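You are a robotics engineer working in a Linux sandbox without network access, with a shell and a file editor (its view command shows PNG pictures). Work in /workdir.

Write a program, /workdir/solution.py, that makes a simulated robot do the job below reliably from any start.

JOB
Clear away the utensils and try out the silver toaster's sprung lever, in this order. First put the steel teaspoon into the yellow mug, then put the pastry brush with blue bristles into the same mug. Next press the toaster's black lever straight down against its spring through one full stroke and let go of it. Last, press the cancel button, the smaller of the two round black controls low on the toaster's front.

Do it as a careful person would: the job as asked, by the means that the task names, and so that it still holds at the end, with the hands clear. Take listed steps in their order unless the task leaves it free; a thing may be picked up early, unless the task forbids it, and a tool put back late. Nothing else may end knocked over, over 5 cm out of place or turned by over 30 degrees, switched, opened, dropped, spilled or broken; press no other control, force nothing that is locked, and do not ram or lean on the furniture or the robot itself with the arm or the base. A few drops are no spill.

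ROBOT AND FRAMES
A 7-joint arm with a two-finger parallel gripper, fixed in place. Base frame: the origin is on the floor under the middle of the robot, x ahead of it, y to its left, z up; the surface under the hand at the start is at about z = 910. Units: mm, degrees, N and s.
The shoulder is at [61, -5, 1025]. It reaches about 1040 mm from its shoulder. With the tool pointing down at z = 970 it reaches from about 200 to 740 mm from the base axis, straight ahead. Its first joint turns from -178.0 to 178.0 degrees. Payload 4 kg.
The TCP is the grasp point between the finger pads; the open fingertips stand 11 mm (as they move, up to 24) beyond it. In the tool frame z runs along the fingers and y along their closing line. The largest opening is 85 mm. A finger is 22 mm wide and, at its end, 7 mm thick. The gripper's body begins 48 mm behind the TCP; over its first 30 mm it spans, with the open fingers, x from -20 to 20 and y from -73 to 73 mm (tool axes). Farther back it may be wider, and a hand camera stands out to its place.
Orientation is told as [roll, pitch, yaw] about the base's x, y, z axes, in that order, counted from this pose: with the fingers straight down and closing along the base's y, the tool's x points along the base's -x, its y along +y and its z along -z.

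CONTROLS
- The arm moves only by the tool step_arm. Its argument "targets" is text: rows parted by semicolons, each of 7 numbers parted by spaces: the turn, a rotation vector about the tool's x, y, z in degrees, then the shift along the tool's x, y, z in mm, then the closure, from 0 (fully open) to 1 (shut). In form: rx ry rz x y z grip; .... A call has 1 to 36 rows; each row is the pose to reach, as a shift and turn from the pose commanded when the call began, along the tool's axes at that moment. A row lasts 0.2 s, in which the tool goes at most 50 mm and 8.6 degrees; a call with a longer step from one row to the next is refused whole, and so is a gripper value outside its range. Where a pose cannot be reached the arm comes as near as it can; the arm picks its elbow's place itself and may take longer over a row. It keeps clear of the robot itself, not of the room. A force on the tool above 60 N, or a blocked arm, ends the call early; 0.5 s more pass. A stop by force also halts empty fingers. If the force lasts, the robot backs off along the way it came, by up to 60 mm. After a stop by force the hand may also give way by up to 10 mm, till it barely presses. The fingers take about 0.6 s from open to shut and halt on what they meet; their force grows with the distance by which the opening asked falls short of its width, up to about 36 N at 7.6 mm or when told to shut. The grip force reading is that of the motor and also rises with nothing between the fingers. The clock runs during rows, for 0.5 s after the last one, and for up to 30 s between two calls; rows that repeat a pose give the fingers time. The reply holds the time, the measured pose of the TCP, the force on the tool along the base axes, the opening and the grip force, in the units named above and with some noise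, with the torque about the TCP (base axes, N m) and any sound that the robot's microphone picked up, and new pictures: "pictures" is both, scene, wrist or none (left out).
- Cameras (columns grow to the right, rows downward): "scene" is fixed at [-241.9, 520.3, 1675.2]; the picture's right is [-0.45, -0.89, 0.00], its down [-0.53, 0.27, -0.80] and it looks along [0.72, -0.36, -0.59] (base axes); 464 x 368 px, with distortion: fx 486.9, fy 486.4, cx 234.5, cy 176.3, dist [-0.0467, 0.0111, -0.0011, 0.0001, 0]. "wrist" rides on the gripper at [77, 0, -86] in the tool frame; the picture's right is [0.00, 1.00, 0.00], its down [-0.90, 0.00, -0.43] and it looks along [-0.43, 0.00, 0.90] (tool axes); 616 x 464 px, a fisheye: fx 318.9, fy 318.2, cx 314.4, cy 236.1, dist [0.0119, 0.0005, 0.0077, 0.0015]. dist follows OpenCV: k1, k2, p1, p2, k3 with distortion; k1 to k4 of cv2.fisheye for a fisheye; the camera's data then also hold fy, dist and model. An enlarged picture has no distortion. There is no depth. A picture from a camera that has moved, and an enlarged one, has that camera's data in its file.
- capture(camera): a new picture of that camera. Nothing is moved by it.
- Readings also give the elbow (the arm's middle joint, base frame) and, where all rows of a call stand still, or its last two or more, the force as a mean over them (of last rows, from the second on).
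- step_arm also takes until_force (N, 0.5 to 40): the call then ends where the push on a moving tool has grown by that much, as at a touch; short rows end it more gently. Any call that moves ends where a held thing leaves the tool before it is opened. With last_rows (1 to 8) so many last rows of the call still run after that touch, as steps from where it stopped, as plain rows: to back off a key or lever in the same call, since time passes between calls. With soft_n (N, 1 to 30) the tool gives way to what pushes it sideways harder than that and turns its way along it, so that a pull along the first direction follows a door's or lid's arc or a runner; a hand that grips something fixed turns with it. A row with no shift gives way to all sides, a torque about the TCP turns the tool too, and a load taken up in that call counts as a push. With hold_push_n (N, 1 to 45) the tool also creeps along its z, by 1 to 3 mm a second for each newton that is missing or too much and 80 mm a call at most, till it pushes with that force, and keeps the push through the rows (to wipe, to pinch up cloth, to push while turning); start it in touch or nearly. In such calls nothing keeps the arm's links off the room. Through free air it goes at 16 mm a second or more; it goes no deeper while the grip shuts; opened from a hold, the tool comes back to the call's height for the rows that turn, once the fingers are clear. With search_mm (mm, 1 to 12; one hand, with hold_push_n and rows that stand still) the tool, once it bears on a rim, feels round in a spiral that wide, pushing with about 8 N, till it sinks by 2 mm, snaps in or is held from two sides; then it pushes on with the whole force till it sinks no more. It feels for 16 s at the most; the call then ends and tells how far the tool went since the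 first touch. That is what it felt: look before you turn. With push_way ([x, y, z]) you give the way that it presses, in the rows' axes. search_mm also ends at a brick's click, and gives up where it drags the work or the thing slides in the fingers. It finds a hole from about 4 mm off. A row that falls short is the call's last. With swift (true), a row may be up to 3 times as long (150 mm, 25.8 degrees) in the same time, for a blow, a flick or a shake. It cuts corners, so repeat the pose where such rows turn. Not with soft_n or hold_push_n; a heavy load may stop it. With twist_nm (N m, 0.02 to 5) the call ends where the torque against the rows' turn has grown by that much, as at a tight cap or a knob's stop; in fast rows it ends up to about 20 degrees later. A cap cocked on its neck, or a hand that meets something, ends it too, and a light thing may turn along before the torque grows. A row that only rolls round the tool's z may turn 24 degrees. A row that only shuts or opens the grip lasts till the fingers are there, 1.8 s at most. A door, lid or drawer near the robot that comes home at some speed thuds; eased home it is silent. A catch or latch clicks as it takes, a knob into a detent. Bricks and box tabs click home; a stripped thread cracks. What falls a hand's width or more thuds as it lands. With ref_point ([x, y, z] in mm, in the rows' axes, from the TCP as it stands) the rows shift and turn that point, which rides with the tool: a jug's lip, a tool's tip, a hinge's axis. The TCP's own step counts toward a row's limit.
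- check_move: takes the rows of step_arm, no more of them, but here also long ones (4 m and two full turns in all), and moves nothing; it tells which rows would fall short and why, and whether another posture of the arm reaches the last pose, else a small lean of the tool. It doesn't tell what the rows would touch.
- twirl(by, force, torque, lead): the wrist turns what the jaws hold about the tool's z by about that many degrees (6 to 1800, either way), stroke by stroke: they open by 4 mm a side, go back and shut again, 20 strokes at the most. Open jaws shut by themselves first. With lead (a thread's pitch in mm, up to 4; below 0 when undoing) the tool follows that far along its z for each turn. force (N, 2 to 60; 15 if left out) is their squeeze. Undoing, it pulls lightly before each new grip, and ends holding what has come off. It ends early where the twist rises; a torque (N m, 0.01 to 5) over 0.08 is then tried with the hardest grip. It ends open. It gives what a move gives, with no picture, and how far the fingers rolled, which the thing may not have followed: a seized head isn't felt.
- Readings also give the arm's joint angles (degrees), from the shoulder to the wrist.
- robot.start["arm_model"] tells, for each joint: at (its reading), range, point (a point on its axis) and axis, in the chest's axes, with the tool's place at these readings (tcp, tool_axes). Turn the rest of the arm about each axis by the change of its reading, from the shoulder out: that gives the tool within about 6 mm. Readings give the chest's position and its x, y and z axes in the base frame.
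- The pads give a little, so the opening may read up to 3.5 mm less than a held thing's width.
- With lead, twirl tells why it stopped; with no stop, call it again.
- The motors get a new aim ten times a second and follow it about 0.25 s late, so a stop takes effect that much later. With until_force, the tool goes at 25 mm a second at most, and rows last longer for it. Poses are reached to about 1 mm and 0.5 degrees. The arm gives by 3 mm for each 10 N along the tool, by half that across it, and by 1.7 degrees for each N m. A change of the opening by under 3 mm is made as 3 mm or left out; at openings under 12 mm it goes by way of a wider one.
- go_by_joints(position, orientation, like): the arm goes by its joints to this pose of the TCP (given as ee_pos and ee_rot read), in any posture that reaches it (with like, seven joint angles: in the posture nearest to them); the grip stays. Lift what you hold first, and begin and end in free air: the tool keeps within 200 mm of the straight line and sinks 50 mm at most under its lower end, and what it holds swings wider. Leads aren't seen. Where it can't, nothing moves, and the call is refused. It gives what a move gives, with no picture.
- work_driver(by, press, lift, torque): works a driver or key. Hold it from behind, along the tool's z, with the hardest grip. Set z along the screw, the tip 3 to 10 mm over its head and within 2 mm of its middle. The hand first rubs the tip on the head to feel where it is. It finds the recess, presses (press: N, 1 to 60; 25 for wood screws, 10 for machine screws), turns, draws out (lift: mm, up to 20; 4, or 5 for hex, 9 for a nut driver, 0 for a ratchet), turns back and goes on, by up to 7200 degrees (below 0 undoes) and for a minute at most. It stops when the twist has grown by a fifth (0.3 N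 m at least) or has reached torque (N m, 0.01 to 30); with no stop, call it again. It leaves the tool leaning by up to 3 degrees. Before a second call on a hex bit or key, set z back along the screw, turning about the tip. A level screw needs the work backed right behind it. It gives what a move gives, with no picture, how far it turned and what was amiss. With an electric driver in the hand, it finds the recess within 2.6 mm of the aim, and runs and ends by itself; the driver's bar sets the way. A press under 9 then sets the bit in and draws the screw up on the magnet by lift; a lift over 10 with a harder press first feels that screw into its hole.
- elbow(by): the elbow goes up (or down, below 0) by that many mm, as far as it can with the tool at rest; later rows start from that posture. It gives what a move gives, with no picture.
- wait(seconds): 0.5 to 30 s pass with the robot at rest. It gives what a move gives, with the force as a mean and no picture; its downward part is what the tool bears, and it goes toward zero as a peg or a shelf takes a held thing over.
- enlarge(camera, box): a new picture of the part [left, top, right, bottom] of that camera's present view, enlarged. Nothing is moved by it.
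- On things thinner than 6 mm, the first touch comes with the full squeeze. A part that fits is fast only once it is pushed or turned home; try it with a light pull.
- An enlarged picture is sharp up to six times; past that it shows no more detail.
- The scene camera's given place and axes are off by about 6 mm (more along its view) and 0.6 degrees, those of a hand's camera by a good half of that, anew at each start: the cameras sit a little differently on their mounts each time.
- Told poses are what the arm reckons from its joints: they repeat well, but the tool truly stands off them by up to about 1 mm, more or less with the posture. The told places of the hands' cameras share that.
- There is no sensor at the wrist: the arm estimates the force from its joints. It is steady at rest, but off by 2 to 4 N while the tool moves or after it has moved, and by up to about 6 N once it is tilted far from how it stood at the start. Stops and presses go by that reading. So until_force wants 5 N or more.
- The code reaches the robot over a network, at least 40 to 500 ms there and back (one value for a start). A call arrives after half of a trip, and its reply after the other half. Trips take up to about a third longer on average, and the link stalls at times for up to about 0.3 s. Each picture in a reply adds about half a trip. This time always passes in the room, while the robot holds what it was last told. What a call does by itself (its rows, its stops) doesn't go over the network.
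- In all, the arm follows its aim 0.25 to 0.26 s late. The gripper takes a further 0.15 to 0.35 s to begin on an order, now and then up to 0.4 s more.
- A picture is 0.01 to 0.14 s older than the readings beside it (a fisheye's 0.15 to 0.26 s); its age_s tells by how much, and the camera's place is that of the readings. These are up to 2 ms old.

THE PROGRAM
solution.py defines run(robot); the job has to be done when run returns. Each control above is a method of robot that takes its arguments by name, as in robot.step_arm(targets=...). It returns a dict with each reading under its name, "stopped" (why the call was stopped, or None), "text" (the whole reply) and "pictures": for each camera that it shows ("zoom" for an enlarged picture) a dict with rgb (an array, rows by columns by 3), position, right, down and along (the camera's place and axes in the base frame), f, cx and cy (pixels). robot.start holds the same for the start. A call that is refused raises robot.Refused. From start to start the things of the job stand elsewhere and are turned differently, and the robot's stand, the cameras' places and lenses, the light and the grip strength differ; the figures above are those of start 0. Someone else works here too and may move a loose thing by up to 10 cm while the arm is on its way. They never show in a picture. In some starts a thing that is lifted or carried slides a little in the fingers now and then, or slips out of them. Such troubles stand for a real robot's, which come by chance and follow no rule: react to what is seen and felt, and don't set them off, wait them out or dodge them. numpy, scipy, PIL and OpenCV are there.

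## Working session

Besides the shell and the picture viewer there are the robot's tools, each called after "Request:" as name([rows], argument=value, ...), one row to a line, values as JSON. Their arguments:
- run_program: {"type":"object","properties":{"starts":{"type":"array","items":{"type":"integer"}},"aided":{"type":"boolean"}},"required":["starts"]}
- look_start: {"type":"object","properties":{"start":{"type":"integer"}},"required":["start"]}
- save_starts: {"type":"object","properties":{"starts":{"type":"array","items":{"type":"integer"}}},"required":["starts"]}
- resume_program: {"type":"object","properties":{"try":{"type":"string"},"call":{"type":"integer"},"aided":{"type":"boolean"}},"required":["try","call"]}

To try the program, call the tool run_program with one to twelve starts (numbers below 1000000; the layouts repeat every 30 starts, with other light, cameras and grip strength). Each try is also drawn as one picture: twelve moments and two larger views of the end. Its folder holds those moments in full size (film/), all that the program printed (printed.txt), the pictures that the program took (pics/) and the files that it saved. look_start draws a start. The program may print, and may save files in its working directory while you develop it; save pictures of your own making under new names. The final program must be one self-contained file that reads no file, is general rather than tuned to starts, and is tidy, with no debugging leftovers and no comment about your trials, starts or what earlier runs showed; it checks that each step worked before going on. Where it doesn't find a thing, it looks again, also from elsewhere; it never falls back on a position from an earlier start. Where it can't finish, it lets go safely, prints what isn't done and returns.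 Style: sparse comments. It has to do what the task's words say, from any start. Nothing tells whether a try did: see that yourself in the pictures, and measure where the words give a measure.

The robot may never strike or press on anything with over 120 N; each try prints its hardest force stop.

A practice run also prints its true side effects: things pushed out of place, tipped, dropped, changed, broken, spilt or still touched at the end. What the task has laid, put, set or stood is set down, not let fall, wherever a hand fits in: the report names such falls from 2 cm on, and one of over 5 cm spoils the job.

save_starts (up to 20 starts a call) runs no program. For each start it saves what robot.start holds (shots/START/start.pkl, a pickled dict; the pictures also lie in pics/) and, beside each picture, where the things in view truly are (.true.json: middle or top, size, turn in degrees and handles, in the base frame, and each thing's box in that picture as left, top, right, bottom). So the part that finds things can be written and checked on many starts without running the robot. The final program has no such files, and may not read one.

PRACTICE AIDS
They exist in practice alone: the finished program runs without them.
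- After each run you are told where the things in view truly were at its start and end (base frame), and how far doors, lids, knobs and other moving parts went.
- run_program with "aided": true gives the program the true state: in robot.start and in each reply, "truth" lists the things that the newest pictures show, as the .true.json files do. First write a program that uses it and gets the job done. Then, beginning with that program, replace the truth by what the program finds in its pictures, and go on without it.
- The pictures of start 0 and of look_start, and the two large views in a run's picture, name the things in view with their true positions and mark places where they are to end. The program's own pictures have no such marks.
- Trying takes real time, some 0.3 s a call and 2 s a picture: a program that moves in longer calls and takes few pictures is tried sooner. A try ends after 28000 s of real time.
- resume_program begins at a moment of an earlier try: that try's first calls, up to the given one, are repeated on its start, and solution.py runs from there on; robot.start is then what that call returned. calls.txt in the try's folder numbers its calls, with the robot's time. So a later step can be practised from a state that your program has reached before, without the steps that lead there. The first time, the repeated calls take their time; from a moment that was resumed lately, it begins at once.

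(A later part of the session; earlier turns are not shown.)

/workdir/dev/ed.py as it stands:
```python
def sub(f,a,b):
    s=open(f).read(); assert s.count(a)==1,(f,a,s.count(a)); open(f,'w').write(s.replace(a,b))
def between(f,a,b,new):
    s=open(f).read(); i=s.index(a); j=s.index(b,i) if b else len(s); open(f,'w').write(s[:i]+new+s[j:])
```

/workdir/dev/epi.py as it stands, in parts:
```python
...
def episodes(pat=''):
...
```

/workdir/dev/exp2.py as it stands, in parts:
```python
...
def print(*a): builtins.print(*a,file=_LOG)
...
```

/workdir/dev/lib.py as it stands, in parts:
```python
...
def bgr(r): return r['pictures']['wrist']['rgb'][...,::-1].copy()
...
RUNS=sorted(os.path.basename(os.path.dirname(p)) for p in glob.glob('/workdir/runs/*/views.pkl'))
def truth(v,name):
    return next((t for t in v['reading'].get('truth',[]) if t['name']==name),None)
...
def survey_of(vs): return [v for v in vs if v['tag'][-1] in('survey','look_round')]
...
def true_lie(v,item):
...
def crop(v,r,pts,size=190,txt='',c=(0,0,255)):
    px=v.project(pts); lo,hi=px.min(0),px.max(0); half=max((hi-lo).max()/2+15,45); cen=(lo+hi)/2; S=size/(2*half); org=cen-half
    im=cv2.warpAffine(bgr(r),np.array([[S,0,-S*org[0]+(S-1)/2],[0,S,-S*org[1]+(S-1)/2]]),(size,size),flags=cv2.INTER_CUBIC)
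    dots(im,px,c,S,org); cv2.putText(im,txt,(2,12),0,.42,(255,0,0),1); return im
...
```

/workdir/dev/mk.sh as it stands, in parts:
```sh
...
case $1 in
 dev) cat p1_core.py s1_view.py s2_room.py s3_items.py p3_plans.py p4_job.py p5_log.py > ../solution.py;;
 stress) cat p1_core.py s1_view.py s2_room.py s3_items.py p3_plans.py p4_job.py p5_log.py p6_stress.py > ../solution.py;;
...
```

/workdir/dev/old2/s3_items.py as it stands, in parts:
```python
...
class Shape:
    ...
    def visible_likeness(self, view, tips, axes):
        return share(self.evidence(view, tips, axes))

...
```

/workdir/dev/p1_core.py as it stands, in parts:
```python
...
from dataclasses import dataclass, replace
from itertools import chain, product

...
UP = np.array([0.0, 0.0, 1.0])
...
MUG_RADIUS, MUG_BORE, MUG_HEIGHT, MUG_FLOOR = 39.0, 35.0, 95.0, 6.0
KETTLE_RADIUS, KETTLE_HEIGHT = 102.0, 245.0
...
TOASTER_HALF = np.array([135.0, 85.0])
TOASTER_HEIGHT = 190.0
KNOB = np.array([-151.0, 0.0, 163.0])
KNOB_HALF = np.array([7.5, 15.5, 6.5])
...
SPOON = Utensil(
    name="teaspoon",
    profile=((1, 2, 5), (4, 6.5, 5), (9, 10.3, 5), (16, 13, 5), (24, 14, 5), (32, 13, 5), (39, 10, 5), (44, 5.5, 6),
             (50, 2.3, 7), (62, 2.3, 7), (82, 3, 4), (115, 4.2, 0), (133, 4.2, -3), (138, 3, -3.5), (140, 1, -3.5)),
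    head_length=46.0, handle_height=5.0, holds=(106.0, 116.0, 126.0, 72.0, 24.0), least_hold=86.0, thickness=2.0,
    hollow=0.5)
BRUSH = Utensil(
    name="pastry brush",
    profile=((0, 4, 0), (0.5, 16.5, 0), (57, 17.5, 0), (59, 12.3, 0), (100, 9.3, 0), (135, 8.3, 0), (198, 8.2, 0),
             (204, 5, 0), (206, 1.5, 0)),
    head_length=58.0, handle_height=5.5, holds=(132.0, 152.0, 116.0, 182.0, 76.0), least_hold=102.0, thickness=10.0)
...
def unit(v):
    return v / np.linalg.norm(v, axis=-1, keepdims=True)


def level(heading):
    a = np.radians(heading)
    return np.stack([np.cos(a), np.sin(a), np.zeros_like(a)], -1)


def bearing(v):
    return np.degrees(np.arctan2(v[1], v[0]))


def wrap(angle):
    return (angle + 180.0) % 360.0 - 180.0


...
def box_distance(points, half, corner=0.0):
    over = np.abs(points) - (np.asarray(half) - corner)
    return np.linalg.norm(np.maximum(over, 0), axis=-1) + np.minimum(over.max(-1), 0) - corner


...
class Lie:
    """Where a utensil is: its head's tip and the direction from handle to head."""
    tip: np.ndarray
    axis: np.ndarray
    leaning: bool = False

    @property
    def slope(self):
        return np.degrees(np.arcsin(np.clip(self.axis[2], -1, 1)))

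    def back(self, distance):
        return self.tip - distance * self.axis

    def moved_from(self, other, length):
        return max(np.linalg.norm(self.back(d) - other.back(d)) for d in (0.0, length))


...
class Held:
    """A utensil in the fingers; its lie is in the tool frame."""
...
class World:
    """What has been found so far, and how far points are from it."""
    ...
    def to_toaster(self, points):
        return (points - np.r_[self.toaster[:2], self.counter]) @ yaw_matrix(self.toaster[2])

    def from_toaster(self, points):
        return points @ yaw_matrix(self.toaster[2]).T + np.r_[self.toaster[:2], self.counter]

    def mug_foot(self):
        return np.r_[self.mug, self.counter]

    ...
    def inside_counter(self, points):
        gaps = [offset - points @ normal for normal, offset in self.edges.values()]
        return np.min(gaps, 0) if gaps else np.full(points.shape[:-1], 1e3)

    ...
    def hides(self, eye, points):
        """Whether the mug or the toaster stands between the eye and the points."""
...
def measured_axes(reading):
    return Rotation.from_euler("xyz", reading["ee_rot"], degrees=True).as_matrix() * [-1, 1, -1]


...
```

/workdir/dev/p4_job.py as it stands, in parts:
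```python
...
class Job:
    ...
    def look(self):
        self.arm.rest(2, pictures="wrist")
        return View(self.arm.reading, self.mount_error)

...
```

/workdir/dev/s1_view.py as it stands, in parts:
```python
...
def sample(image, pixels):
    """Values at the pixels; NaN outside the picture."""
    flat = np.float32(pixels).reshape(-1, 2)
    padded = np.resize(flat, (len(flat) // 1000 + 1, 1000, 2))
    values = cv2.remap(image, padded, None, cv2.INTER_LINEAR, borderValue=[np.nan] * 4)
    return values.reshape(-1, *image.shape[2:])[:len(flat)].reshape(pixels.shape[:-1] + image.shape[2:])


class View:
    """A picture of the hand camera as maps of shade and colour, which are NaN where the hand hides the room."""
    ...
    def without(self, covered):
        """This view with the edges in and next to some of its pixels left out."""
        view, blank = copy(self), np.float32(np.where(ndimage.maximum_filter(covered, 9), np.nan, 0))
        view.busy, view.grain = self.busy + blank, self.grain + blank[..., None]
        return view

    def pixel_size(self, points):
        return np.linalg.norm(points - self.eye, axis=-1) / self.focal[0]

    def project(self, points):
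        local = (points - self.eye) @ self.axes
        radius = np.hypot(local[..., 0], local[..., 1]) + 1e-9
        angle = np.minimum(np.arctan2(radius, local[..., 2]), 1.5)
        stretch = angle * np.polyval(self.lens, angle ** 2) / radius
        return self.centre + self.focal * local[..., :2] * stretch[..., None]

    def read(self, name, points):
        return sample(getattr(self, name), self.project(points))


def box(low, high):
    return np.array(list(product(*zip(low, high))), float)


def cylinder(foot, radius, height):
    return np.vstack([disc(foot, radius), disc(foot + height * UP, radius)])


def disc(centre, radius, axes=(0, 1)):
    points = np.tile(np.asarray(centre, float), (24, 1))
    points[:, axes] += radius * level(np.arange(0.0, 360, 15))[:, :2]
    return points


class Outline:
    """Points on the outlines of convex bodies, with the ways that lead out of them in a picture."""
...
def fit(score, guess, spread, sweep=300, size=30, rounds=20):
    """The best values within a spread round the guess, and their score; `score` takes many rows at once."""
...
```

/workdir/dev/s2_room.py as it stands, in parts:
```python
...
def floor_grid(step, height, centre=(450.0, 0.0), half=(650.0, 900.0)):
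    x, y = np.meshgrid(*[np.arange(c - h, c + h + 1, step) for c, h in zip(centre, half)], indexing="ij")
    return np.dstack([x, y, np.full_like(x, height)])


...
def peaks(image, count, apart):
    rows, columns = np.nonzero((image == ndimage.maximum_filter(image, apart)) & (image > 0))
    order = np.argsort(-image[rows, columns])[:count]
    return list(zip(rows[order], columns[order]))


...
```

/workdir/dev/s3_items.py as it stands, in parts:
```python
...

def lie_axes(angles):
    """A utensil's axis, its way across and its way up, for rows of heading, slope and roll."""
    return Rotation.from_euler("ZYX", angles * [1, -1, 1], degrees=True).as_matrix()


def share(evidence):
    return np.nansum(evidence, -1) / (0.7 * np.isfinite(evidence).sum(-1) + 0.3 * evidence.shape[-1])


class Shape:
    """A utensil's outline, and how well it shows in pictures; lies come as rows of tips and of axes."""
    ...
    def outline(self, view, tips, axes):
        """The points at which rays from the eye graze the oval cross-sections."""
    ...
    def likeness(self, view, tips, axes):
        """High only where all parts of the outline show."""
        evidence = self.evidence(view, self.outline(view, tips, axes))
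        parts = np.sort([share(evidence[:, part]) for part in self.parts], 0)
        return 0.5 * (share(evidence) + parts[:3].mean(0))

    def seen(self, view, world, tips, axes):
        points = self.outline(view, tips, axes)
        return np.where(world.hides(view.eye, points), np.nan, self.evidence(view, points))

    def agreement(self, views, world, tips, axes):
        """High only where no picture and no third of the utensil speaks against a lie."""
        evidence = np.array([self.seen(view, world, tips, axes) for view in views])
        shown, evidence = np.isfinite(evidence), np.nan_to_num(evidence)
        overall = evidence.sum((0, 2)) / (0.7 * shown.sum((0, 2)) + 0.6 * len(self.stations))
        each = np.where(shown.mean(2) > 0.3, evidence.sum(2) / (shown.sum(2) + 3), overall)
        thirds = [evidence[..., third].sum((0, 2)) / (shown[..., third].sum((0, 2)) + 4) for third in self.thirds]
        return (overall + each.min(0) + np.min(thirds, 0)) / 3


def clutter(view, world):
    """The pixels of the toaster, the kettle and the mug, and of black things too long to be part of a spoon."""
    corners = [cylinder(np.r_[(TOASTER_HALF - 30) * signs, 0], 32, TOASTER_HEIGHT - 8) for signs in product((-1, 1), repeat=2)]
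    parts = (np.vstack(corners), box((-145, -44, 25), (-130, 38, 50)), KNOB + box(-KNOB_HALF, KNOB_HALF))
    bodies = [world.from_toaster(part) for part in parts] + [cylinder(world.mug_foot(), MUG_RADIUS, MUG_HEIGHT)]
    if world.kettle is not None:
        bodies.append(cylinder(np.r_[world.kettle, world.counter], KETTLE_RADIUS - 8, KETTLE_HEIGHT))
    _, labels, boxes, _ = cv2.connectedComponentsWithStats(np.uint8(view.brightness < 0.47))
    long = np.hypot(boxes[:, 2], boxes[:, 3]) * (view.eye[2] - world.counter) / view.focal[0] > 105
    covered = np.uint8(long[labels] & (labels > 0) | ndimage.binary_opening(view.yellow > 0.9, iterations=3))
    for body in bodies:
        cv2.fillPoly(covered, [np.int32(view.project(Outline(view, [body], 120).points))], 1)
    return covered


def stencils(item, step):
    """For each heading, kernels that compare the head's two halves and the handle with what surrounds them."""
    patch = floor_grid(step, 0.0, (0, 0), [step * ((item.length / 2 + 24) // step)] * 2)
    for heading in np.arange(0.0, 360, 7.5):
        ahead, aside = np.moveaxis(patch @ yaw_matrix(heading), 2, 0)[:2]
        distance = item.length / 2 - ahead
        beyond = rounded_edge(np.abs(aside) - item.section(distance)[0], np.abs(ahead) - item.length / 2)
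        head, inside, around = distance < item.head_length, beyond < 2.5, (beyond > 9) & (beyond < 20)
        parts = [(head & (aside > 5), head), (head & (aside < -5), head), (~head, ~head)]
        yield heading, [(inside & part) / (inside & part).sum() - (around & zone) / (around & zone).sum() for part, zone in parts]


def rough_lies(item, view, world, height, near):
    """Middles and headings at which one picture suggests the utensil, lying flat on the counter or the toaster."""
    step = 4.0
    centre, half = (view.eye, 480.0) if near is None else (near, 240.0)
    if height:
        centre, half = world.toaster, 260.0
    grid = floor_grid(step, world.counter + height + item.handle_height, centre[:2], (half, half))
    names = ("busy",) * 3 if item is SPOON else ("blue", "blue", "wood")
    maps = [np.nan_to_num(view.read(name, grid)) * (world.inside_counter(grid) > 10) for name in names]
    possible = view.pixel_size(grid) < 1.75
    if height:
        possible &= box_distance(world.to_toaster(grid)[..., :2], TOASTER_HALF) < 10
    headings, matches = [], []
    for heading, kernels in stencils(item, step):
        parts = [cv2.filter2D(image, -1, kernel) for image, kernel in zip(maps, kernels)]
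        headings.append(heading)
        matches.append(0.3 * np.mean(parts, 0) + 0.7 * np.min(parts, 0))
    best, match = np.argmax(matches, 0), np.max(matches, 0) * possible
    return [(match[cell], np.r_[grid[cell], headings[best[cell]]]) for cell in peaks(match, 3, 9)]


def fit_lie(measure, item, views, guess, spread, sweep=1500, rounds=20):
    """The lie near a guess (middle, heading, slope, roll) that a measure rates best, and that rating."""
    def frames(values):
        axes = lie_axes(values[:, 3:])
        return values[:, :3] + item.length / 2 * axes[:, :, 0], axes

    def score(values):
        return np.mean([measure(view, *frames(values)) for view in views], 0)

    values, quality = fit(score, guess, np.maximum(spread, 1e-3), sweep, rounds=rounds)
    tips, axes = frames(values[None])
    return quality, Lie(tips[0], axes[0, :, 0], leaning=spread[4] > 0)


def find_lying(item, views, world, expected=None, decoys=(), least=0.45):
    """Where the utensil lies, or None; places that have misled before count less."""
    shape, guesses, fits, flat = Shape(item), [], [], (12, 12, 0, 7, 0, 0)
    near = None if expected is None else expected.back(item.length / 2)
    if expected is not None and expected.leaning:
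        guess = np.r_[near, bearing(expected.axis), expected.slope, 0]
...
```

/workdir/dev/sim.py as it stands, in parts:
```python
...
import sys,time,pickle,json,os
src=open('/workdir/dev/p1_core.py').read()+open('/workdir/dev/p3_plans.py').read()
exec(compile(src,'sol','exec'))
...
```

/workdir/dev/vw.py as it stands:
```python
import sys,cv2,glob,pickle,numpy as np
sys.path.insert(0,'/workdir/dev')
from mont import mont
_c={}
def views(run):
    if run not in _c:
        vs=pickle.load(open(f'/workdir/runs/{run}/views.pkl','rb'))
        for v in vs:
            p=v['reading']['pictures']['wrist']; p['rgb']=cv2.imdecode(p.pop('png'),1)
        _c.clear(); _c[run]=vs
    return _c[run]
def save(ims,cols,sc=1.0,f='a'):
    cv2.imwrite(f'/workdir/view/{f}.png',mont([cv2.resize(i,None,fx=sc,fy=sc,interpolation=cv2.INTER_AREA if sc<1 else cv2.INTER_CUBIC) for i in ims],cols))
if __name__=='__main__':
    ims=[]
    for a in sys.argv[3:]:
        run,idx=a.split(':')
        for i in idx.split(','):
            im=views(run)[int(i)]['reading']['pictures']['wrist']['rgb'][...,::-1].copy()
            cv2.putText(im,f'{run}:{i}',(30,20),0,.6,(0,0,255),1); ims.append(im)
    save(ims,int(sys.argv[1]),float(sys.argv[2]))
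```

View /workdir/view/a.png

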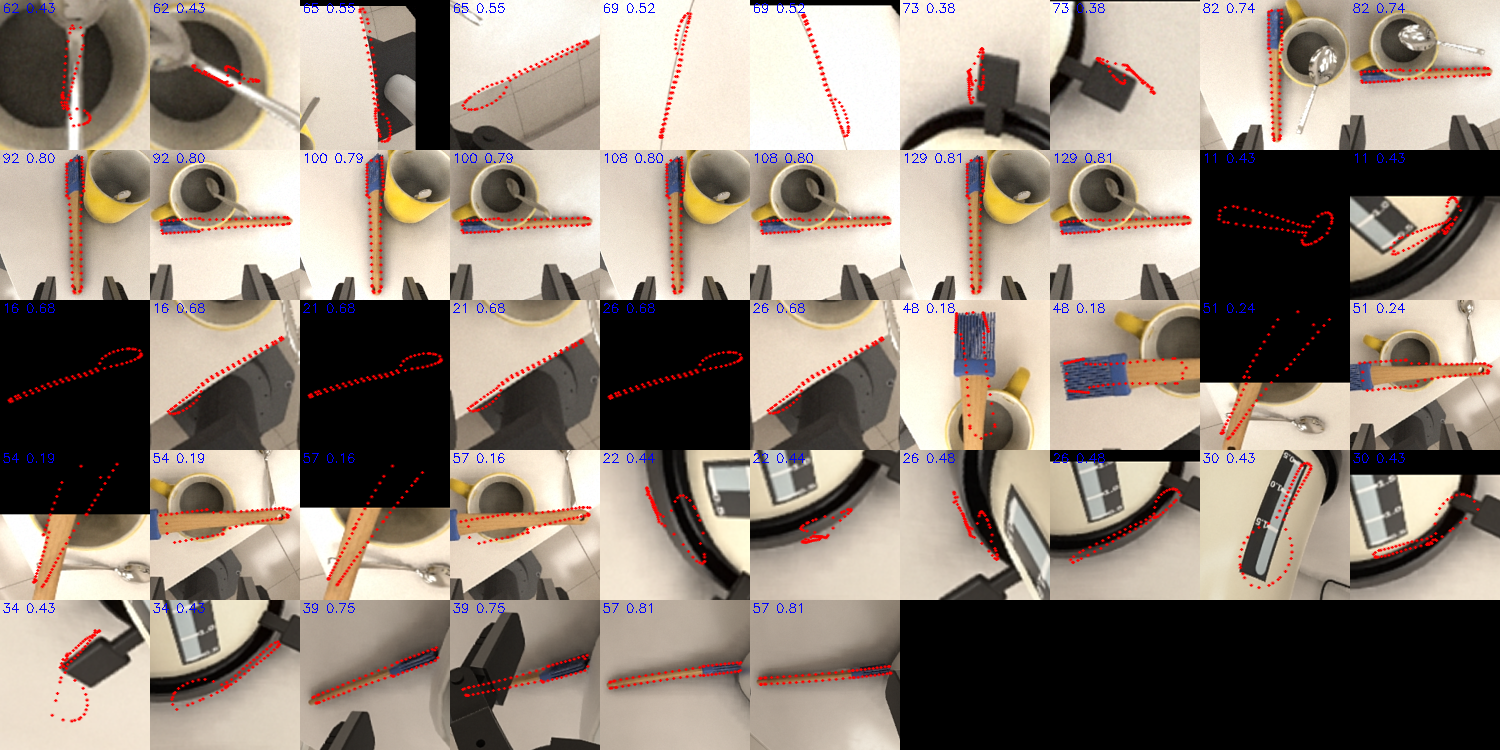

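```bash
cd /workdir/dev; python - <<'E'
from ed import *
f='s3_items.py'
between(f,'def clutter','def stencils','''def landmarks(view, world):
    """The pixels of the kettle, of an empty mug's edges, and of black things too long to be part of a spoon."""
    _, labels, boxes, _ = cv2.connectedComponentsWithStats(np.uint8(view.brightness < 0.47))
    long = np.hypot(boxes[:, 2], boxes[:, 3]) * (view.eye[2] - world.counter) / view.focal[0] > 105
    covered = np.uint8(long[labels] & (labels > 0) | ndimage.binary_opening(view.yellow > 0.9, iterations=3))
    foot = world.mug_foot()
    view.paint(covered, disc(foot + MUG_HEIGHT * UP, MUG_BORE), 0)
    for radius, height in ((MUG_RADIUS - 1, MUG_HEIGHT), (MUG_BORE, MUG_HEIGHT), (MUG_BORE - 3, MUG_FLOOR)):
        cv2.polylines(covered, [np.int32(view.project(disc(foot + height * UP, radius)).round())], True, 1)
    if world.kettle is not None:
        view.paint(covered, cylinder(np.r_[world.kettle, world.counter], KETTLE_RADIUS - 8, KETTLE_HEIGHT), 1)
    return covered


def clutter(view, world):
    """The landmarks with all of the toaster and the mug."""
    covered = landmarks(view, world)
    corners = product(*[(-half, half) for half in TOASTER_HALF - 30])
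    shell = np.vstack([cylinder(np.r_[corner, 0], 32, TOASTER_HEIGHT - 8) for corner in corners])
    for part in (shell, box((-145, -44, 25), (-130, 38, 50)), KNOB + box(-KNOB_HALF, KNOB_HALF)):
        view.paint(covered, world.from_toaster(part), 1)
    view.paint(covered, cylinder(world.mug_foot(), MUG_RADIUS, MUG_HEIGHT), 1)
    return covered


''')
between(f,'def rough_lies',None,'''def rough_lies(item, view, world, height, near):
    """Middles and headings at which one picture suggests the utensil, lying level at a height over the counter."""
    step = 4.0
    centre, half = (view.eye, 480.0) if near is None else (near, 240.0)
    if height:
        centre, half = (world.toaster, 260.0) if height == TOASTER_HEIGHT else (world.mug, 180.0)
    grid = floor_grid(step, world.counter + height + item.handle_height, centre[:2], (half, half))
    names = ("busy",) * 3 if item is SPOON else ("blue", "blue", "wood")
    maps = [np.nan_to_num(view.read(name, grid)) * (world.inside_counter(grid) > 10 - height) for name in names]
    possible = view.pixel_size(grid) < 1.75
    if height == TOASTER_HEIGHT:
        possible &= box_distance(world.to_toaster(grid)[..., :2], TOASTER_HALF) < 10
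    elif height:
        possible &= np.linalg.norm(grid[..., :2] - world.mug, axis=-1) < 65
    headings, matches = [], []
    for heading, kernels in stencils(item, step):
        parts = [cv2.filter2D(image, -1, kernel) for image, kernel in zip(maps, kernels)]
        headings.append(heading)
        matches.append(0.3 * np.mean(parts, 0) + 0.7 * np.min(parts, 0))
    best, match = np.argmax(matches, 0), np.max(matches, 0) * possible
    return [(match[cell], np.r_[grid[cell], headings[best[cell]], 0, 0]) for cell in peaks(match, 3, 9)]


def likely_lines(item, views, world, near):
    """Middles and directions of straight streaks, in the space round a place, on which the pictures agree."""
    step, corner = 5.0, np.r_[near[:2] - 190, world.counter + 4]
    grid = corner + step * np.moveaxis(np.indices((77, 77, 60)), 0, -1)
    values = []
    for view in views:
        image = view.busy if item is SPOON else np.fmax(view.wood, view.blue)
        values.append(np.where(world.hides(view.eye, grid), np.nan, sample(image, view.project(grid))))
    solid = np.nan_to_num(np.fmin.reduce(values)) * (np.isfinite(values).sum(0) > 2) * (world.inside_counter(grid) > 15)
    cells, span, found = np.argwhere(solid > 0.45), int(item.length / step), []
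    if len(cells) < 10:
        return found
    pairs = np.random.default_rng(0).choice(cells, (20000, 2))
    apart = np.linalg.norm(pairs[:, 1] - pairs[:, 0], axis=1) / span
    pairs = pairs[(apart > 0.3) & (apart < 1)][:3000]
    ways = unit(pairs[:, 1] - pairs[:, 0])
    lines = pairs.mean(1)[:, None] + np.arange(-span, span + 1)[:, None] * ways[:, None]
    along = ndimage.map_coordinates(solid, np.moveaxis(lines, 2, 0), order=1)
    streaks = ndimage.uniform_filter1d(along, span, mode="constant")
    for i in np.argsort(-streaks.max(1)):
        middle = corner + step * lines[i, streaks[i].argmax()]
        if all(np.linalg.norm(middle - m) + 80 * np.linalg.norm(np.cross(ways[i], w)) > 30 for m, w in found):
            found.append((middle, ways[i]))
        if len(found) == 3:
            break
    return found


def fit_lie(measure, item, guess, spread, leaning=False):
    """The lie near a guess (middle, heading, slope, roll) that a measure rates best, and that rating."""
    def frames(values):
        axes = lie_axes(values[:, 3:])
        return values[:, :3] + item.length / 2 * axes[:, :, 0], axes

    effort = (3000, 40, 30) if leaning else (1500, 30, 20)
    values, quality = fit(lambda values: measure(*frames(values)), guess, np.maximum(spread, 1e-3), *effort)
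    tips, axes = frames(values[None])
    return quality, Lie(tips[0], axes[0, :, 0], values[5], leaning)


def fit_standing(measure, item, world, head_down):
    """The best lie with one end on the mug's floor and the other out of its mouth, and its rating."""
    def frames(values):
        ends = values[:, 1:2] * level(values[:, 0] + values[:, 2]) + MUG_FLOOR * UP
        up = unit(values[:, 3:4] * level(values[:, 0]) + MUG_HEIGHT * UP - ends)
        tips, way = (ends, -up) if head_down else (ends + item.length * up, up)
        return world.mug_foot() + tips, lie_axes(np.column_stack([bearing(way.T), slope_of(way.T), values[:, 4]]))

    guess, spread = (0, 16, 180, 25, 0), (190, 16, 110, 10, 180)
    values, quality = fit(lambda values: measure(*frames(values)), guess, spread, 8000, 50, 30)
    tips, axes = frames(values[None])
    return quality, Lie(tips[0], axes[0, :, 0], values[4], True)


def doubt(item, lie, decoys):
    return 0.15 * sum(lie.moved_from(decoy, item.length) < 30 for decoy in decoys)


def find_lying(item, views, world, expected=None, decoys=(), least=0.45):
    """Where one of the pictures shows the utensil on the counter or the toaster, or None."""
    shape, guesses, fits = Shape(item), [], []
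    near = None if expected is None else expected.back(item.length / 2)
    if expected is not None and expected.leaning:
        measure = partial(shape.visible_likeness, views[0], world)
        quality, lie = fit_lie(measure, item, expected.values(item), (7, 7, 2, 5, 2, 30), True)
        return lie if quality > 0.3 else None
    if item is SPOON:
        views = [view.without(clutter(view, world)) for view in views]
    for view, height in product(views, (0.0, TOASTER_HEIGHT) if item is BRUSH else (0.0,)):
        guesses += [(match, guess, view) for match, guess in rough_lies(item, view, world, height, near)]
    for match, guess, view in sorted(guesses, key=lambda guess: -guess[0])[:3 + len(views)]:
        measure = partial(shape.likeness, view)
        options = [(*fit_lie(measure, item, guess, FLAT), match)]
        if item is BRUSH:
            quality, lie = fit_lie(measure, item, guess + ON_EDGE, (16, 16, 0, 7, 0, 40))
            options.append((quality - 0.08, lie, max(match, quality - 0.15)))
        fits += [(0.65 * quality + 0.35 * match - doubt(item, lie, decoys), lie) for quality, lie, match in options]
    quality, lie = max(fits, key=lambda found: found[0], default=(0.0, None))
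    if quality < least and expected is not None:
        # Where it is expected, the part of it that shows is enough.
        quality, lie = fit_lie(partial(shape.visible_likeness, views[0], world), item, expected.values(item), FLAT)
    return lie if quality >= least else None


def find_anyhow(item, views, world, decoys, near=None):
    """The lie on which the pictures agree best, and how well; round a place `near`, any attitude is tried."""
    shape, fits = Shape(item), []
    open_views = [view.without(landmarks(view, world)) for view in views]
    measure = partial(shape.agreement, open_views, world)
    flat = find_lying(item, views[-2:], world, decoys=decoys, least=0.25)
    if flat is not None:
        beside = partial(shape.agreement, [view.without(clutter(view, world)) for view in views], world)
        fits.append(fit_lie(beside, item, flat.values(item), (5, 5, 4, 3, 3, 15)))
    if sum(np.isfinite(view.read("shade", world.mug_foot())) for view in views) > 1:
        fits += [fit_standing(measure, item, world, head_down) for head_down in (True, False)]
        guesses = [guess for view in open_views for guess in rough_lies(item, view, world, MUG_HEIGHT, None)]
        for (_, guess), roll in product(sorted(guesses, key=lambda guess: -guess[0])[:2], (0, 180)):
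            fits.append(fit_lie(measure, item, guess + [0, 0, 0, 0, 0, roll], (14, 14, 9, 7, 16, 40), True))
    if near is not None:
        for (middle, way), sign in product(likely_lines(item, open_views, world, near), (1, -1)):
            guess = np.r_[middle, bearing(sign * way), slope_of(sign * way), 0]
            quality, lie = fit_lie(measure, item, guess, (10, 10, 10, 7, 9, 180), True)
            fits.append((quality - 0.1, lie))
    fits = [(quality - doubt(item, lie, decoys), lie) for quality, lie in fits]
    return max(fits, key=lambda found: found[0], default=(0.0, None))


def find_held(held, view):
    """How the utensil sits in the fingers now: it may have slid, swung or rolled."""
    item, lie, hold = held.item, held.lie, held.hold
    on_edge = view.opening < 1.2 * item.thickness + 1.4
    shape, heading, slope = Shape(item), bearing(lie.axis), lie.slope
    across = lie_axes(np.array([[heading, slope, 0.0]]))[0]

    def frames(values):
        axes = lie_axes(values[:, 3:] + [heading, slope, 0.0])
        return lie.back(hold) + values[:, 1:3] @ across[:, 1:].T + (hold + values[:, :1]) * axes[:, :, 0], axes

    def score(values):
        tips, axes = frames(values)
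        change = ((values[:, :5] / [20, 3, 4, 8, 14]) ** 2).sum(1)
        return shape.likeness(view, view.tcp + tips @ view.tool.T, view.tool @ axes) - 0.05 * change

    fits = []
    for roll in (90, -90) if on_edge else (180,):
        values = fit(score, (0, 0, 0, 0, 0, roll), (25, 1, 1, 4 + 6 * on_edge, 28, 1 + 15 * on_edge), 3000)[0]
        fits.append(fit(score, values, (6, 2, 5, 3, 6, 15), 500, rounds=30))
    values, quality = max(fits, key=lambda found: found[1])
    tips, axes = frames(values[None])
    return Lie(tips[0], axes[0, :, 0]) if quality > 0.36 else lie
''')
sub(f,'''    def agreement(''','''    def visible_likeness(self, view, world, tips, axes):
        return share(self.seen(view, world, tips, axes))

    def agreement(''')
sub(f,'''def lie_axes(''','''FLAT = (12, 12, 0, 7, 0, 0)
ON_EDGE = (0, 0, 9, 0, 3.5, 90)


def lie_axes(''')
f='s1_view.py'
sub(f,'''    def pixel_size(''','''    def paint(self, mask, body, value):
        cv2.fillPoly(mask, [np.int32(self.project(Outline(self, [body], 120).points))], value)

    def pixel_size(''')
f='p1_core.py'
sub(f,'from itertools','from functools import partial\nfrom itertools')
sub(f,'''def wrap(''','''def slope_of(v):
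    return np.degrees(np.arctan2(v[2], np.hypot(v[0], v[1])))


def wrap(''')
sub(f,'''    leaning: bool = False
''','''    roll: float = 0.0
    leaning: bool = False
''')
sub(f,'''        return np.degrees(np.arcsin(np.clip(self.axis[2], -1, 1)))
''','''        return slope_of(self.axis)

    def values(self, item):
        return np.r_[self.back(item.length / 2), bearing(self.axis), self.slope, self.roll]
''')
E
cat > t18.py <<'E'
from epi import *
_fl=fit_lie; _fs=fit_standing; Q=[]
def fit_lie(m,*a,**k):
    r=_fl(m,*a,**k)
    if m.func.__name__=='agreement': Q.append(('L' if r[1].leaning else 'F')+f'{r[0]:.2f}'[1:])
    return r
def fit_standing(*a):
    r=_fs(*a); Q.append('S'+f'{r[0]:.2f}'[1:]); return r
ims=[]; n=int(sys.argv[3]) if len(sys.argv)>3 else 2; free=len(sys.argv)>4
for e in episodes(sys.argv[1]):
    w,item=e['w'],e['item']
    if e['kind'] not in sys.argv[2] or len(e['views'])<2: continue
    vs=e['views'][:n]; V=[View(v['reading'],v['mount']) for v in vs]; S=Shape(item); c=np.array(e['t']['centre'])
    Q.clear(); t0=time.time(); q,l=find_anyhow(item,V,w,[],c+[30,-30,0] if free else None)
    if l is None: print(e['run'],e['idx'][0],'none'); continue
    rays=[unit(c-v.eye) for v in V]; par=max(np.degrees(np.arccos(np.clip(a@b,-1,1))) for a in rays for b in rays); val=l.values(item)
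    print(e['run'][:3]+e['run'][9:],e['idx'][0],item.name[:3],e['kind'],f'par{par:.0f}',' '.join(Q),'err',(val[:3]-c).round().astype(int).tolist(),val[4:].round().astype(int).tolist(),f'{time.time()-t0:.0f}s')
    for v,r in list(zip(V,vs))[:2]: ims.append(crop(v,r['reading'],S.outline(v,l.tip[None],lie_axes(val[None,3:]))[0],150,f"{e['idx'][0]} {q:.2f}"))
save(ims,10)
E
python t18.py '02' lean,flat 2
```

```text
02031 11 tea flat par7  err [-4, -1, -6] [-3, -14] 2s
020_start31 29 none
02031 62 tea lean par7  err [-1, -1, 3] [10, -2] 4s
02031 65 tea lean par48  err [-10, -6, -1] [4, 28] 4s
02031 69 tea lean par27  err [1, 1, -3] [3, 0] 4s
02031 73 tea lean par21  err [-2, -2, 2] [9, 3] 4s
02031 82 pas lean par6  err [-1, 0, -3] [6, 129] 4s
02031 92 pas lean par24  err [-1, 0, -2] [6, 129] 4s
02031 100 pas lean par24  err [-1, 0, -3] [6, 129] 4s
02031 108 pas lean par24  err [0, 0, -1] [5, 130] 4s
02031 129 pas lean par24  err [-1, -1, -2] [6, 130] 4s
02036 33 pas flat par19  err [-1, 0, 2] [1, 6] 4s
02036 50 pas flat par24  err [-2, -1, 3] [1, 0] 4s
02044 11 tea lean par4  err [-1, 2, 5] [10, 1] 4s
02044 16 tea lean par40  err [1, 1, 5] [5, 22] 4s
02044 21 tea lean par40  err [1, 1, 3] [5, 20] 4s
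02044 26 tea lean par40  err [0, 1, 3] [5, 20] 4s
02044 40 pas flat par14  err [0, 0, 4] [1, 0] 4s
02044 48 pas lean par8  err [-2, -1, 1] [1, 4] 4s
02044 51 pas lean par24  err [3, 21, -96] [3, 0] 2s
02044 54 pas lean par23  err [13, 37, -91] [2, 4] 2s
02044 57 pas lean par23  err [13, 37, -90] [1, 1] 2s
02052 14 tea flat par4  err [-2, 0, -3] [1, 13] 4s
02052 22 tea lean par3  err [-2, -4, 4] [6, -9] 4s
02052 26 tea lean par47  err [-49, -159, -96] [-3, 12] 2s
020_start52 30 none
020_start52 34 none
02052 39 pas lean par7  err [-5, 3, -4] [3, 96] 2s
02052 57 pas lean par24  err [0, -1, 2] [6, 85] 2s
02132 30 pas flat par23  err [0, 0, 5] [2, 36] 4s
02132 41 pas flat par22  err [0, 2, -2] [0, 7] 4s
02132 49 pas flat par18  err [0, -1, 1] [1, -4] 4s
02137 15 tea flat par15  err [1, 1, 2] [-1, -11] 4s
```

View /workdir/view/a.png

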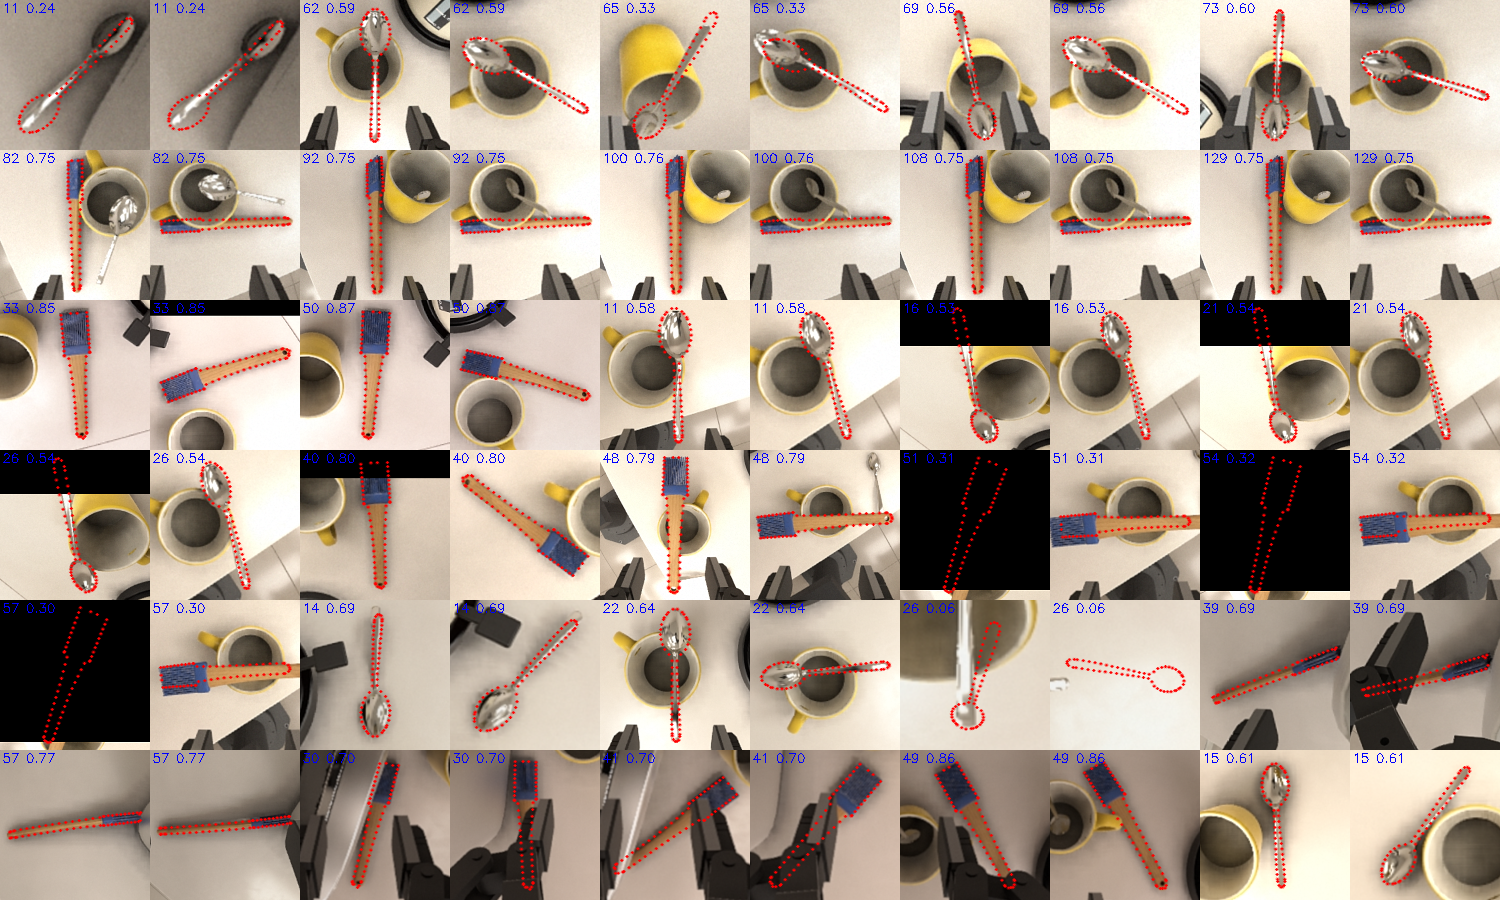

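```bash
cd /workdir/dev; sed -i 's/^ims=\[\]; n=/import lib; lib.fit_lie=fit_lie; lib.fit_standing=fit_standing\nims=[]; n=/' t18.py; python t18.py '0(17|2)' in 2 | cut -c1-120; python - <<'E'
from lib import *
vs=run_views('020_start31'); ims=[]
for i in (11,12,13):
    v=vs[i]; w=World(); w.__dict__.update(v['world']); w.lying={}; V=View(v['reading'],v['mount'])
    im=bgr(v['reading']); ims.append(im.copy()); m=clutter(V,w)>0; im[m]=im[m]//2+np.uint8([0,0,120]); ims.append(im)
save(ims[::2]+ims[1::2],3,0.8)
E
```

```text
0175 14 tea in par59 F.04 S.52 S.46 L.16 L.17 L.19 L.19 err [-2, 1, -3] [-61, 179] 4s
0175 22 pas in par58 S.44 S.18 L.23 L.23 L.18 L.18 err [0, 0, 0] [-65, -2] 4s
02031 50 tea in par21 F.24 S.22 S.18 L.05 L.04 L.04 L.05 err [270, -213, -71] [-3, 0] 4s
02036 11 tea in par29 F.17 err [-38, -95, -72] [1, -14] 2s
02036 61 pas in par61 S.60 S.14 L.26 L.26 L.26 L.26 err [-1, 0, -1] [-64, -4] 4s
02130 14 tea in par60 S.47 S.47 L.28 L.33 L.37 L.39 err [-2, -8, 0] [66, -88] 4s
02130 22 pas in par44 S.38 S.15 L.28 L.28 L.25 L.25 err [-2, 3, 1] [-67, 6] 4s
02132 22 tea in par53 S.53 S.43 L.19 L.21 L.39 L.36 err [-3, 0, -3] [-60, -169] 4s
021_start32 66 none
02133 14 tea in par65 F.46 S.49 S.44 L.26 L.30 L.25 L.26 err [-1, 6, -1] [-66, 177] 4s
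02133 24 pas in par62 S.43 S.16 L.07 L.07 L.10 L.10 err [2, -4, -1] [-65, -25] 4s
02134 14 tea in par63 S.53 S.47 L.18 L.17 L.31 L.31 err [-4, 6, 0] [-64, 172] 4s
02134 32 pas in par64 S.32 S.15 L.17 L.17 L.18 L.18 err [0, 0, -1] [-68, 0] 4s
02135 14 tea in par61 S.48 S.41 L.30 L.28 L.23 L.19 err [2, -6, -1] [-64, -177] 4s
02135 25 pas in par58 S.52 S.20 L.21 L.21 L.13 L.13 err [-2, 8, -1] [-64, -5] 4s
02137 23 pas in par60 S.49 S.17 L.23 L.23 L.15 L.15 err [-6, -4, 4] [-69, -6] 4s
02138 23 tea in par60 S.49 S.35 L.29 L.25 L.25 L.24 err [1, -1, 0] [-64, -10] 4s
02138 31 pas in par55 S.39 S.16 L.23 L.23 L.18 L.18 err [-1, 0, -1] [-67, 10] 4s
02139 14 tea in par58 F.55 S.52 S.45 L.13 L.12 L.13 L.20 err [248, 89, -68] [-1, 4] 4s
02139 24 pas in par56 S.52 S.17 L.26 L.26 L.26 L.26 err [0, -1, 0] [-65, -3] 4s
02153 14 tea in par61 S.52 S.46 L.37 L.37 L.36 L.37 err [2, -2, -4] [-60, 174] 4s
02153 22 pas in par59 S.46 S.17 L.25 L.25 L.19 L.19 err [2, -5, 3] [-71, -1] 4s
02157 19 tea in par58 S.53 S.48 L.09 L.13 L.18 L.17 err [1, 3, 0] [-65, 9] 4s
02157 27 pas in par55 S.54 S.20 L.27 L.27 L.27 L.27 err [-3, -5, 4] [-74, -10] 4s
```

View /workdir/view/a.png

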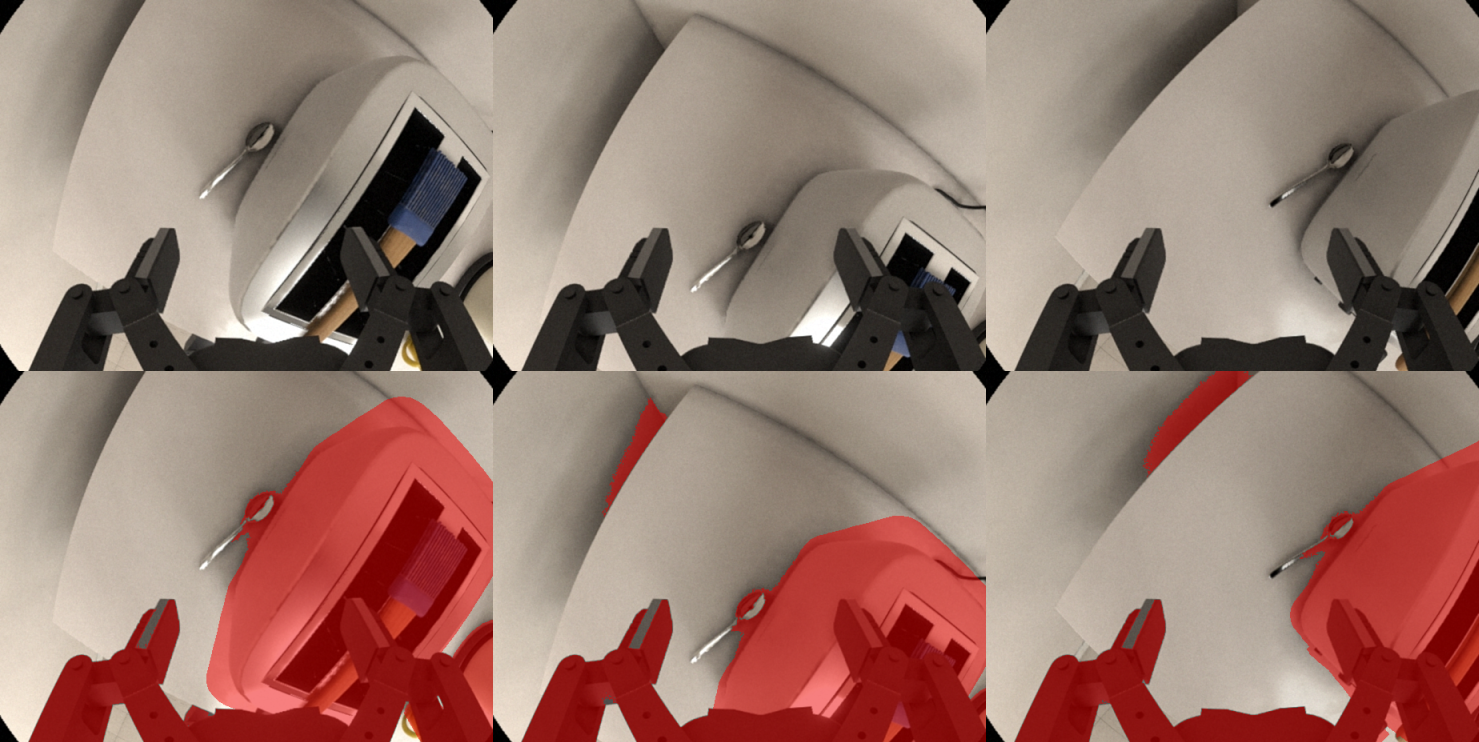

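```bash
cd /workdir/dev; python - <<'E'
from epi import *
ims=[]
for e in episodes('021'):
    if e['item'] is not SPOON or e['kind']!='in': continue
    w=e['w']; vs=e['views'][:2]; V=[View(v['reading'],v['mount']) for v in vs]
    l=find_lying(SPOON,V,w,least=0.25)
    if l is None: continue
    S=Shape(SPOON); val=l.values(SPOON); print(e['run'],w.to_toaster(val[:3]))
    for v,r in zip(V,vs):
        P=S.outline(v,l.tip[None],lie_axes(val[None,3:]))[0]
        ims.append(crop(v,r['reading'],P[::3],300,f"{e['run']} {S.likeness(v.without(clutter(v,w)),l.tip[None],lie_axes(val[None,3:]))[0]:.2f}"))
        rr=copy(r['reading']); im=rr['pictures']['wrist']['rgb'].copy(); m=clutter(v,w)>0; im[m]=im[m]//2+np.uint8([120,0,0]); rr['pictures']={'wrist':{'rgb':im}}
        ims.append(crop(v,rr,P[::30],300) if 0 else crop(v,rr,P[::3],300))
save(ims,4)
E
```

```text
021_start33 [ 228.  -407.8    5. ]
021_start39 [ 192.8 -114.2    5. ]
```

View /workdir/view/a.png

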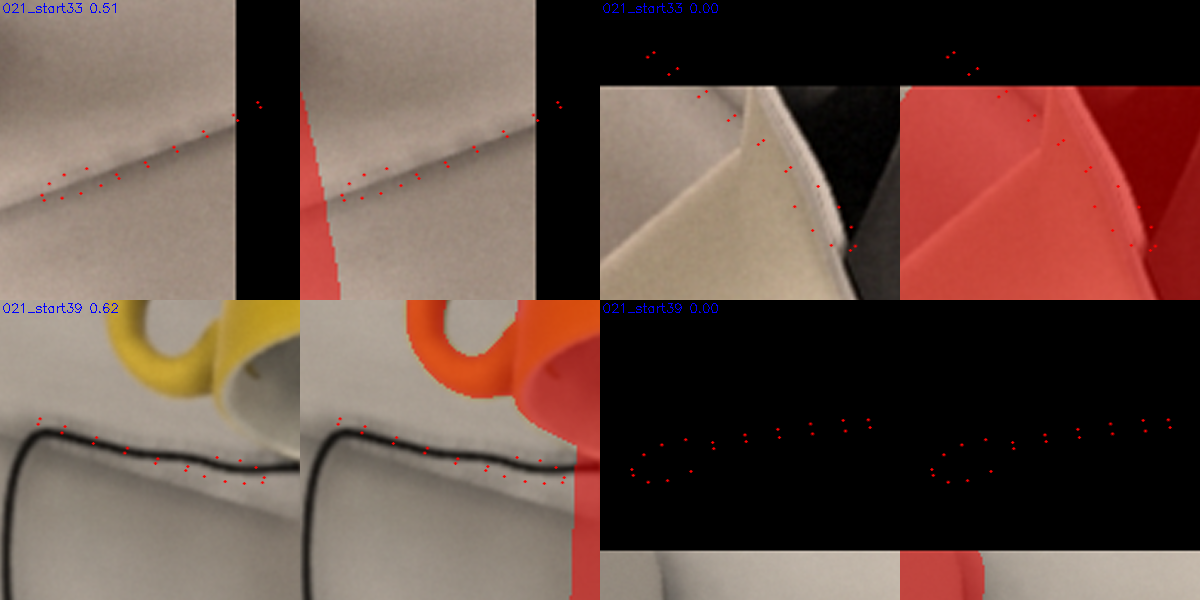

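```bash
cd /workdir/dev; python - <<'E'
from ed import *
f='s3_items.py'
between(f,'''    _, labels, boxes, _ = cv2.connectedComponentsWithStats''','''    covered = np.uint8(long''','''    around = ndimage.grey_closing(view.brightness, 15)
    black = view.brightness < np.maximum(0.55 * around, 0.25)
    _, labels, boxes, centres = cv2.connectedComponentsWithStats(np.uint8(black))
    ranges = (view.eye[2] - world.counter) / np.maximum(-view.rays(np.nan_to_num(centres))[:, 2], 0.3)
    long = np.hypot(boxes[:, 2], boxes[:, 3]) * ranges / view.focal[0] > 115
''')
f='s1_view.py'
sub(f,'''    def read(self''','''    def rays(self, pixels):
        """Roughly where the pixels look."""
        angles = (pixels - self.centre) / self.focal
        angle = np.linalg.norm(angles, axis=-1, keepdims=True)
        return np.hstack([angles * np.sinc(angle / np.pi), np.cos(angle)]) @ self.axes.T

    def read(self''')
E
cat > reg.py <<'E'
from lib import *
import lib,re
_fit=lib.fit; QS=[]
def fit(*a,**k):
    r=_fit(*a,**k); QS.append(r[1]); return r
lib.fit=fit
def world_of(v):
    w=World(); w.__dict__.update(v['world']); N={SPOON.name:SPOON,BRUSH.name:BRUSH}
    w.lying={N[k]:Lie(*x) for k,x in w.lying.items()}; w.in_mug={N[k]:Lie(*x) for k,x in w.in_mug.items()}; return w
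def side_err(l,t,item):
    d=l.back(item.holds[0])-t.back(item.holds[0]); return abs(d@np.cross(UP,t.axis)), d@t.axis, (l.axis@t.axis)
what=sys.argv[2]; R={}
for run in RUNS:
    if not re.match(sys.argv[1],run): continue
    vs=run_views(run)
    if 's' in what:
        sv=survey_of(vs)[:8]; w=world_of(vs[len(sv)]); V=[View(v['reading'],vs[len(sv)]['mount']) for v in sv]
        for item in (SPOON,BRUSH):
            t=next((true_lie(v,item) for v in sv[::-1] if true_lie(v,item)),None); QS.clear(); l=find_lying(item,V,w)
            e=(99,99,0) if l is None else side_err(l,t,item); R.setdefault(('survey',item.name),[]).append((max(QS),*e))
            if e[0]>6 or e[2]<.9: print(run,'survey',item.name,np.round(e,1))
    for i,v in enumerate(vs):
        w=world_of(v)
        if 'c' in what and v['tag'][-1]=='confirm':
            item=SPOON if SPOON in w.lying else BRUSH; t=true_lie(v,item)
            if t is None or item not in w.lying: continue
            QS.clear(); l=find_lying(item,[View(v['reading'],v['mount'])],w,w.lying[item])
            e=(99,99,0) if l is None else side_err(l,t,item); R.setdefault(('confirm',item.name),[]).append((max(QS),*e))
            if e[0]>4 or abs(e[1])>8 or e[2]<.9: print(run,i,'confirm',item.name,np.round(e,1),l and round(l.roll))
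        if 'h' in what and v['held'] and v['tag'][-1] in('pick_up','put_in_mug'):
            item=SPOON if v['held'][0]==SPOON.name else BRUSH; t=truth(v,item.name); r=v['reading']
            if t is None or r['grip_width']<1: continue
            H=Held(item,Lie(*v['held'][1:]),None); QS.clear(); l=find_held(H,View(r,v['mount'])); A=measured_axes(r)
            d=l.back(item.length/2)-(np.array(t['centre'])-r['ee_pos'])@A; R.setdefault(('held',item.name),[]).append((max(QS),*d))
for k,x in R.items():
    x=np.array(x); print(k,len(x),'q',np.percentile(x[:,0],[0,10,50]).round(2).tolist(),'median',np.median(x[:,1:],0).round(1).tolist(),'sd',x[:,1:].std(0).round(1).tolist())
E
(python reg.py '016' sch > /tmp/a.txt &  python reg.py '021' sch > /tmp/b.txt; wait); cat /tmp/a.txt /tmp/b.txt
```

```text
016_start18 survey pastry brush [  7.8 -15.7   1. ]
016_start21 survey pastry brush [13.  -3.8  1. ]
016_start27 survey pastry brush [  6.6 -12.8   1. ]
016_start5 survey pastry brush [ 6.7 -1.2  1. ]
('survey', 'teaspoon') 10 q [0.53, 0.55, 0.61] median [1.4, 2.8, 1.0] sd [1.2, 2.3, 0.0]
('survey', 'pastry brush') 10 q [0.58, 0.59, 0.65] median [5.2, -2.9, 1.0] sd [4.0, 5.8, 0.0]
('held', 'teaspoon') 42 q [0.0, 0.04, 0.56] median [-1.4, 0.4, 0.6] sd [1.2, 0.8, 2.2]
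('held', 'pastry brush') 36 q [0.07, 0.09, 0.57] median [0.2, 0.0, -0.7] sd [1.1, 0.7, 1.5]
021_start32 44 confirm pastry brush [ 0.4 57.6 -1. ] 0
021_start32 45 confirm pastry brush [ 0.3 57.7 -1. ] 0
021_start32 52 confirm pastry brush [ 0.4 59.9 -1. ] 0
021_start32 53 confirm pastry brush [ 0.4 59.  -1. ] 0
021_start38 survey pastry brush [ 7.6 -5.   1. ]
('survey', 'teaspoon') 10 q [0.52, 0.53, 0.57] median [1.3, 0.4, 1.0] sd [0.6, 2.5, 0.0]
('survey', 'pastry brush') 10 q [0.53, 0.55, 0.66] median [2.8, -1.3, 1.0] sd [2.3, 4.4, 0.0]
('confirm', 'teaspoon') 38 q [0.53, 0.58, 0.65] median [0.5, 0.9, 1.0] sd [0.4, 1.2, 0.0]
('held', 'teaspoon') 39 q [0.01, 0.04, 0.59] median [-1.5, 0.3, 0.2] sd [1.4, 1.3, 1.7]
('confirm', 'pastry brush') 32 q [0.53, 0.57, 0.63] median [0.4, 1.0, 1.0] sd [0.4, 19.3, 0.7]
('held', 'pastry brush') 57 q [0.08, 0.1, 0.58] median [-0.6, 0.3, -0.4] sd [1.3, 0.7, 1.8]
```

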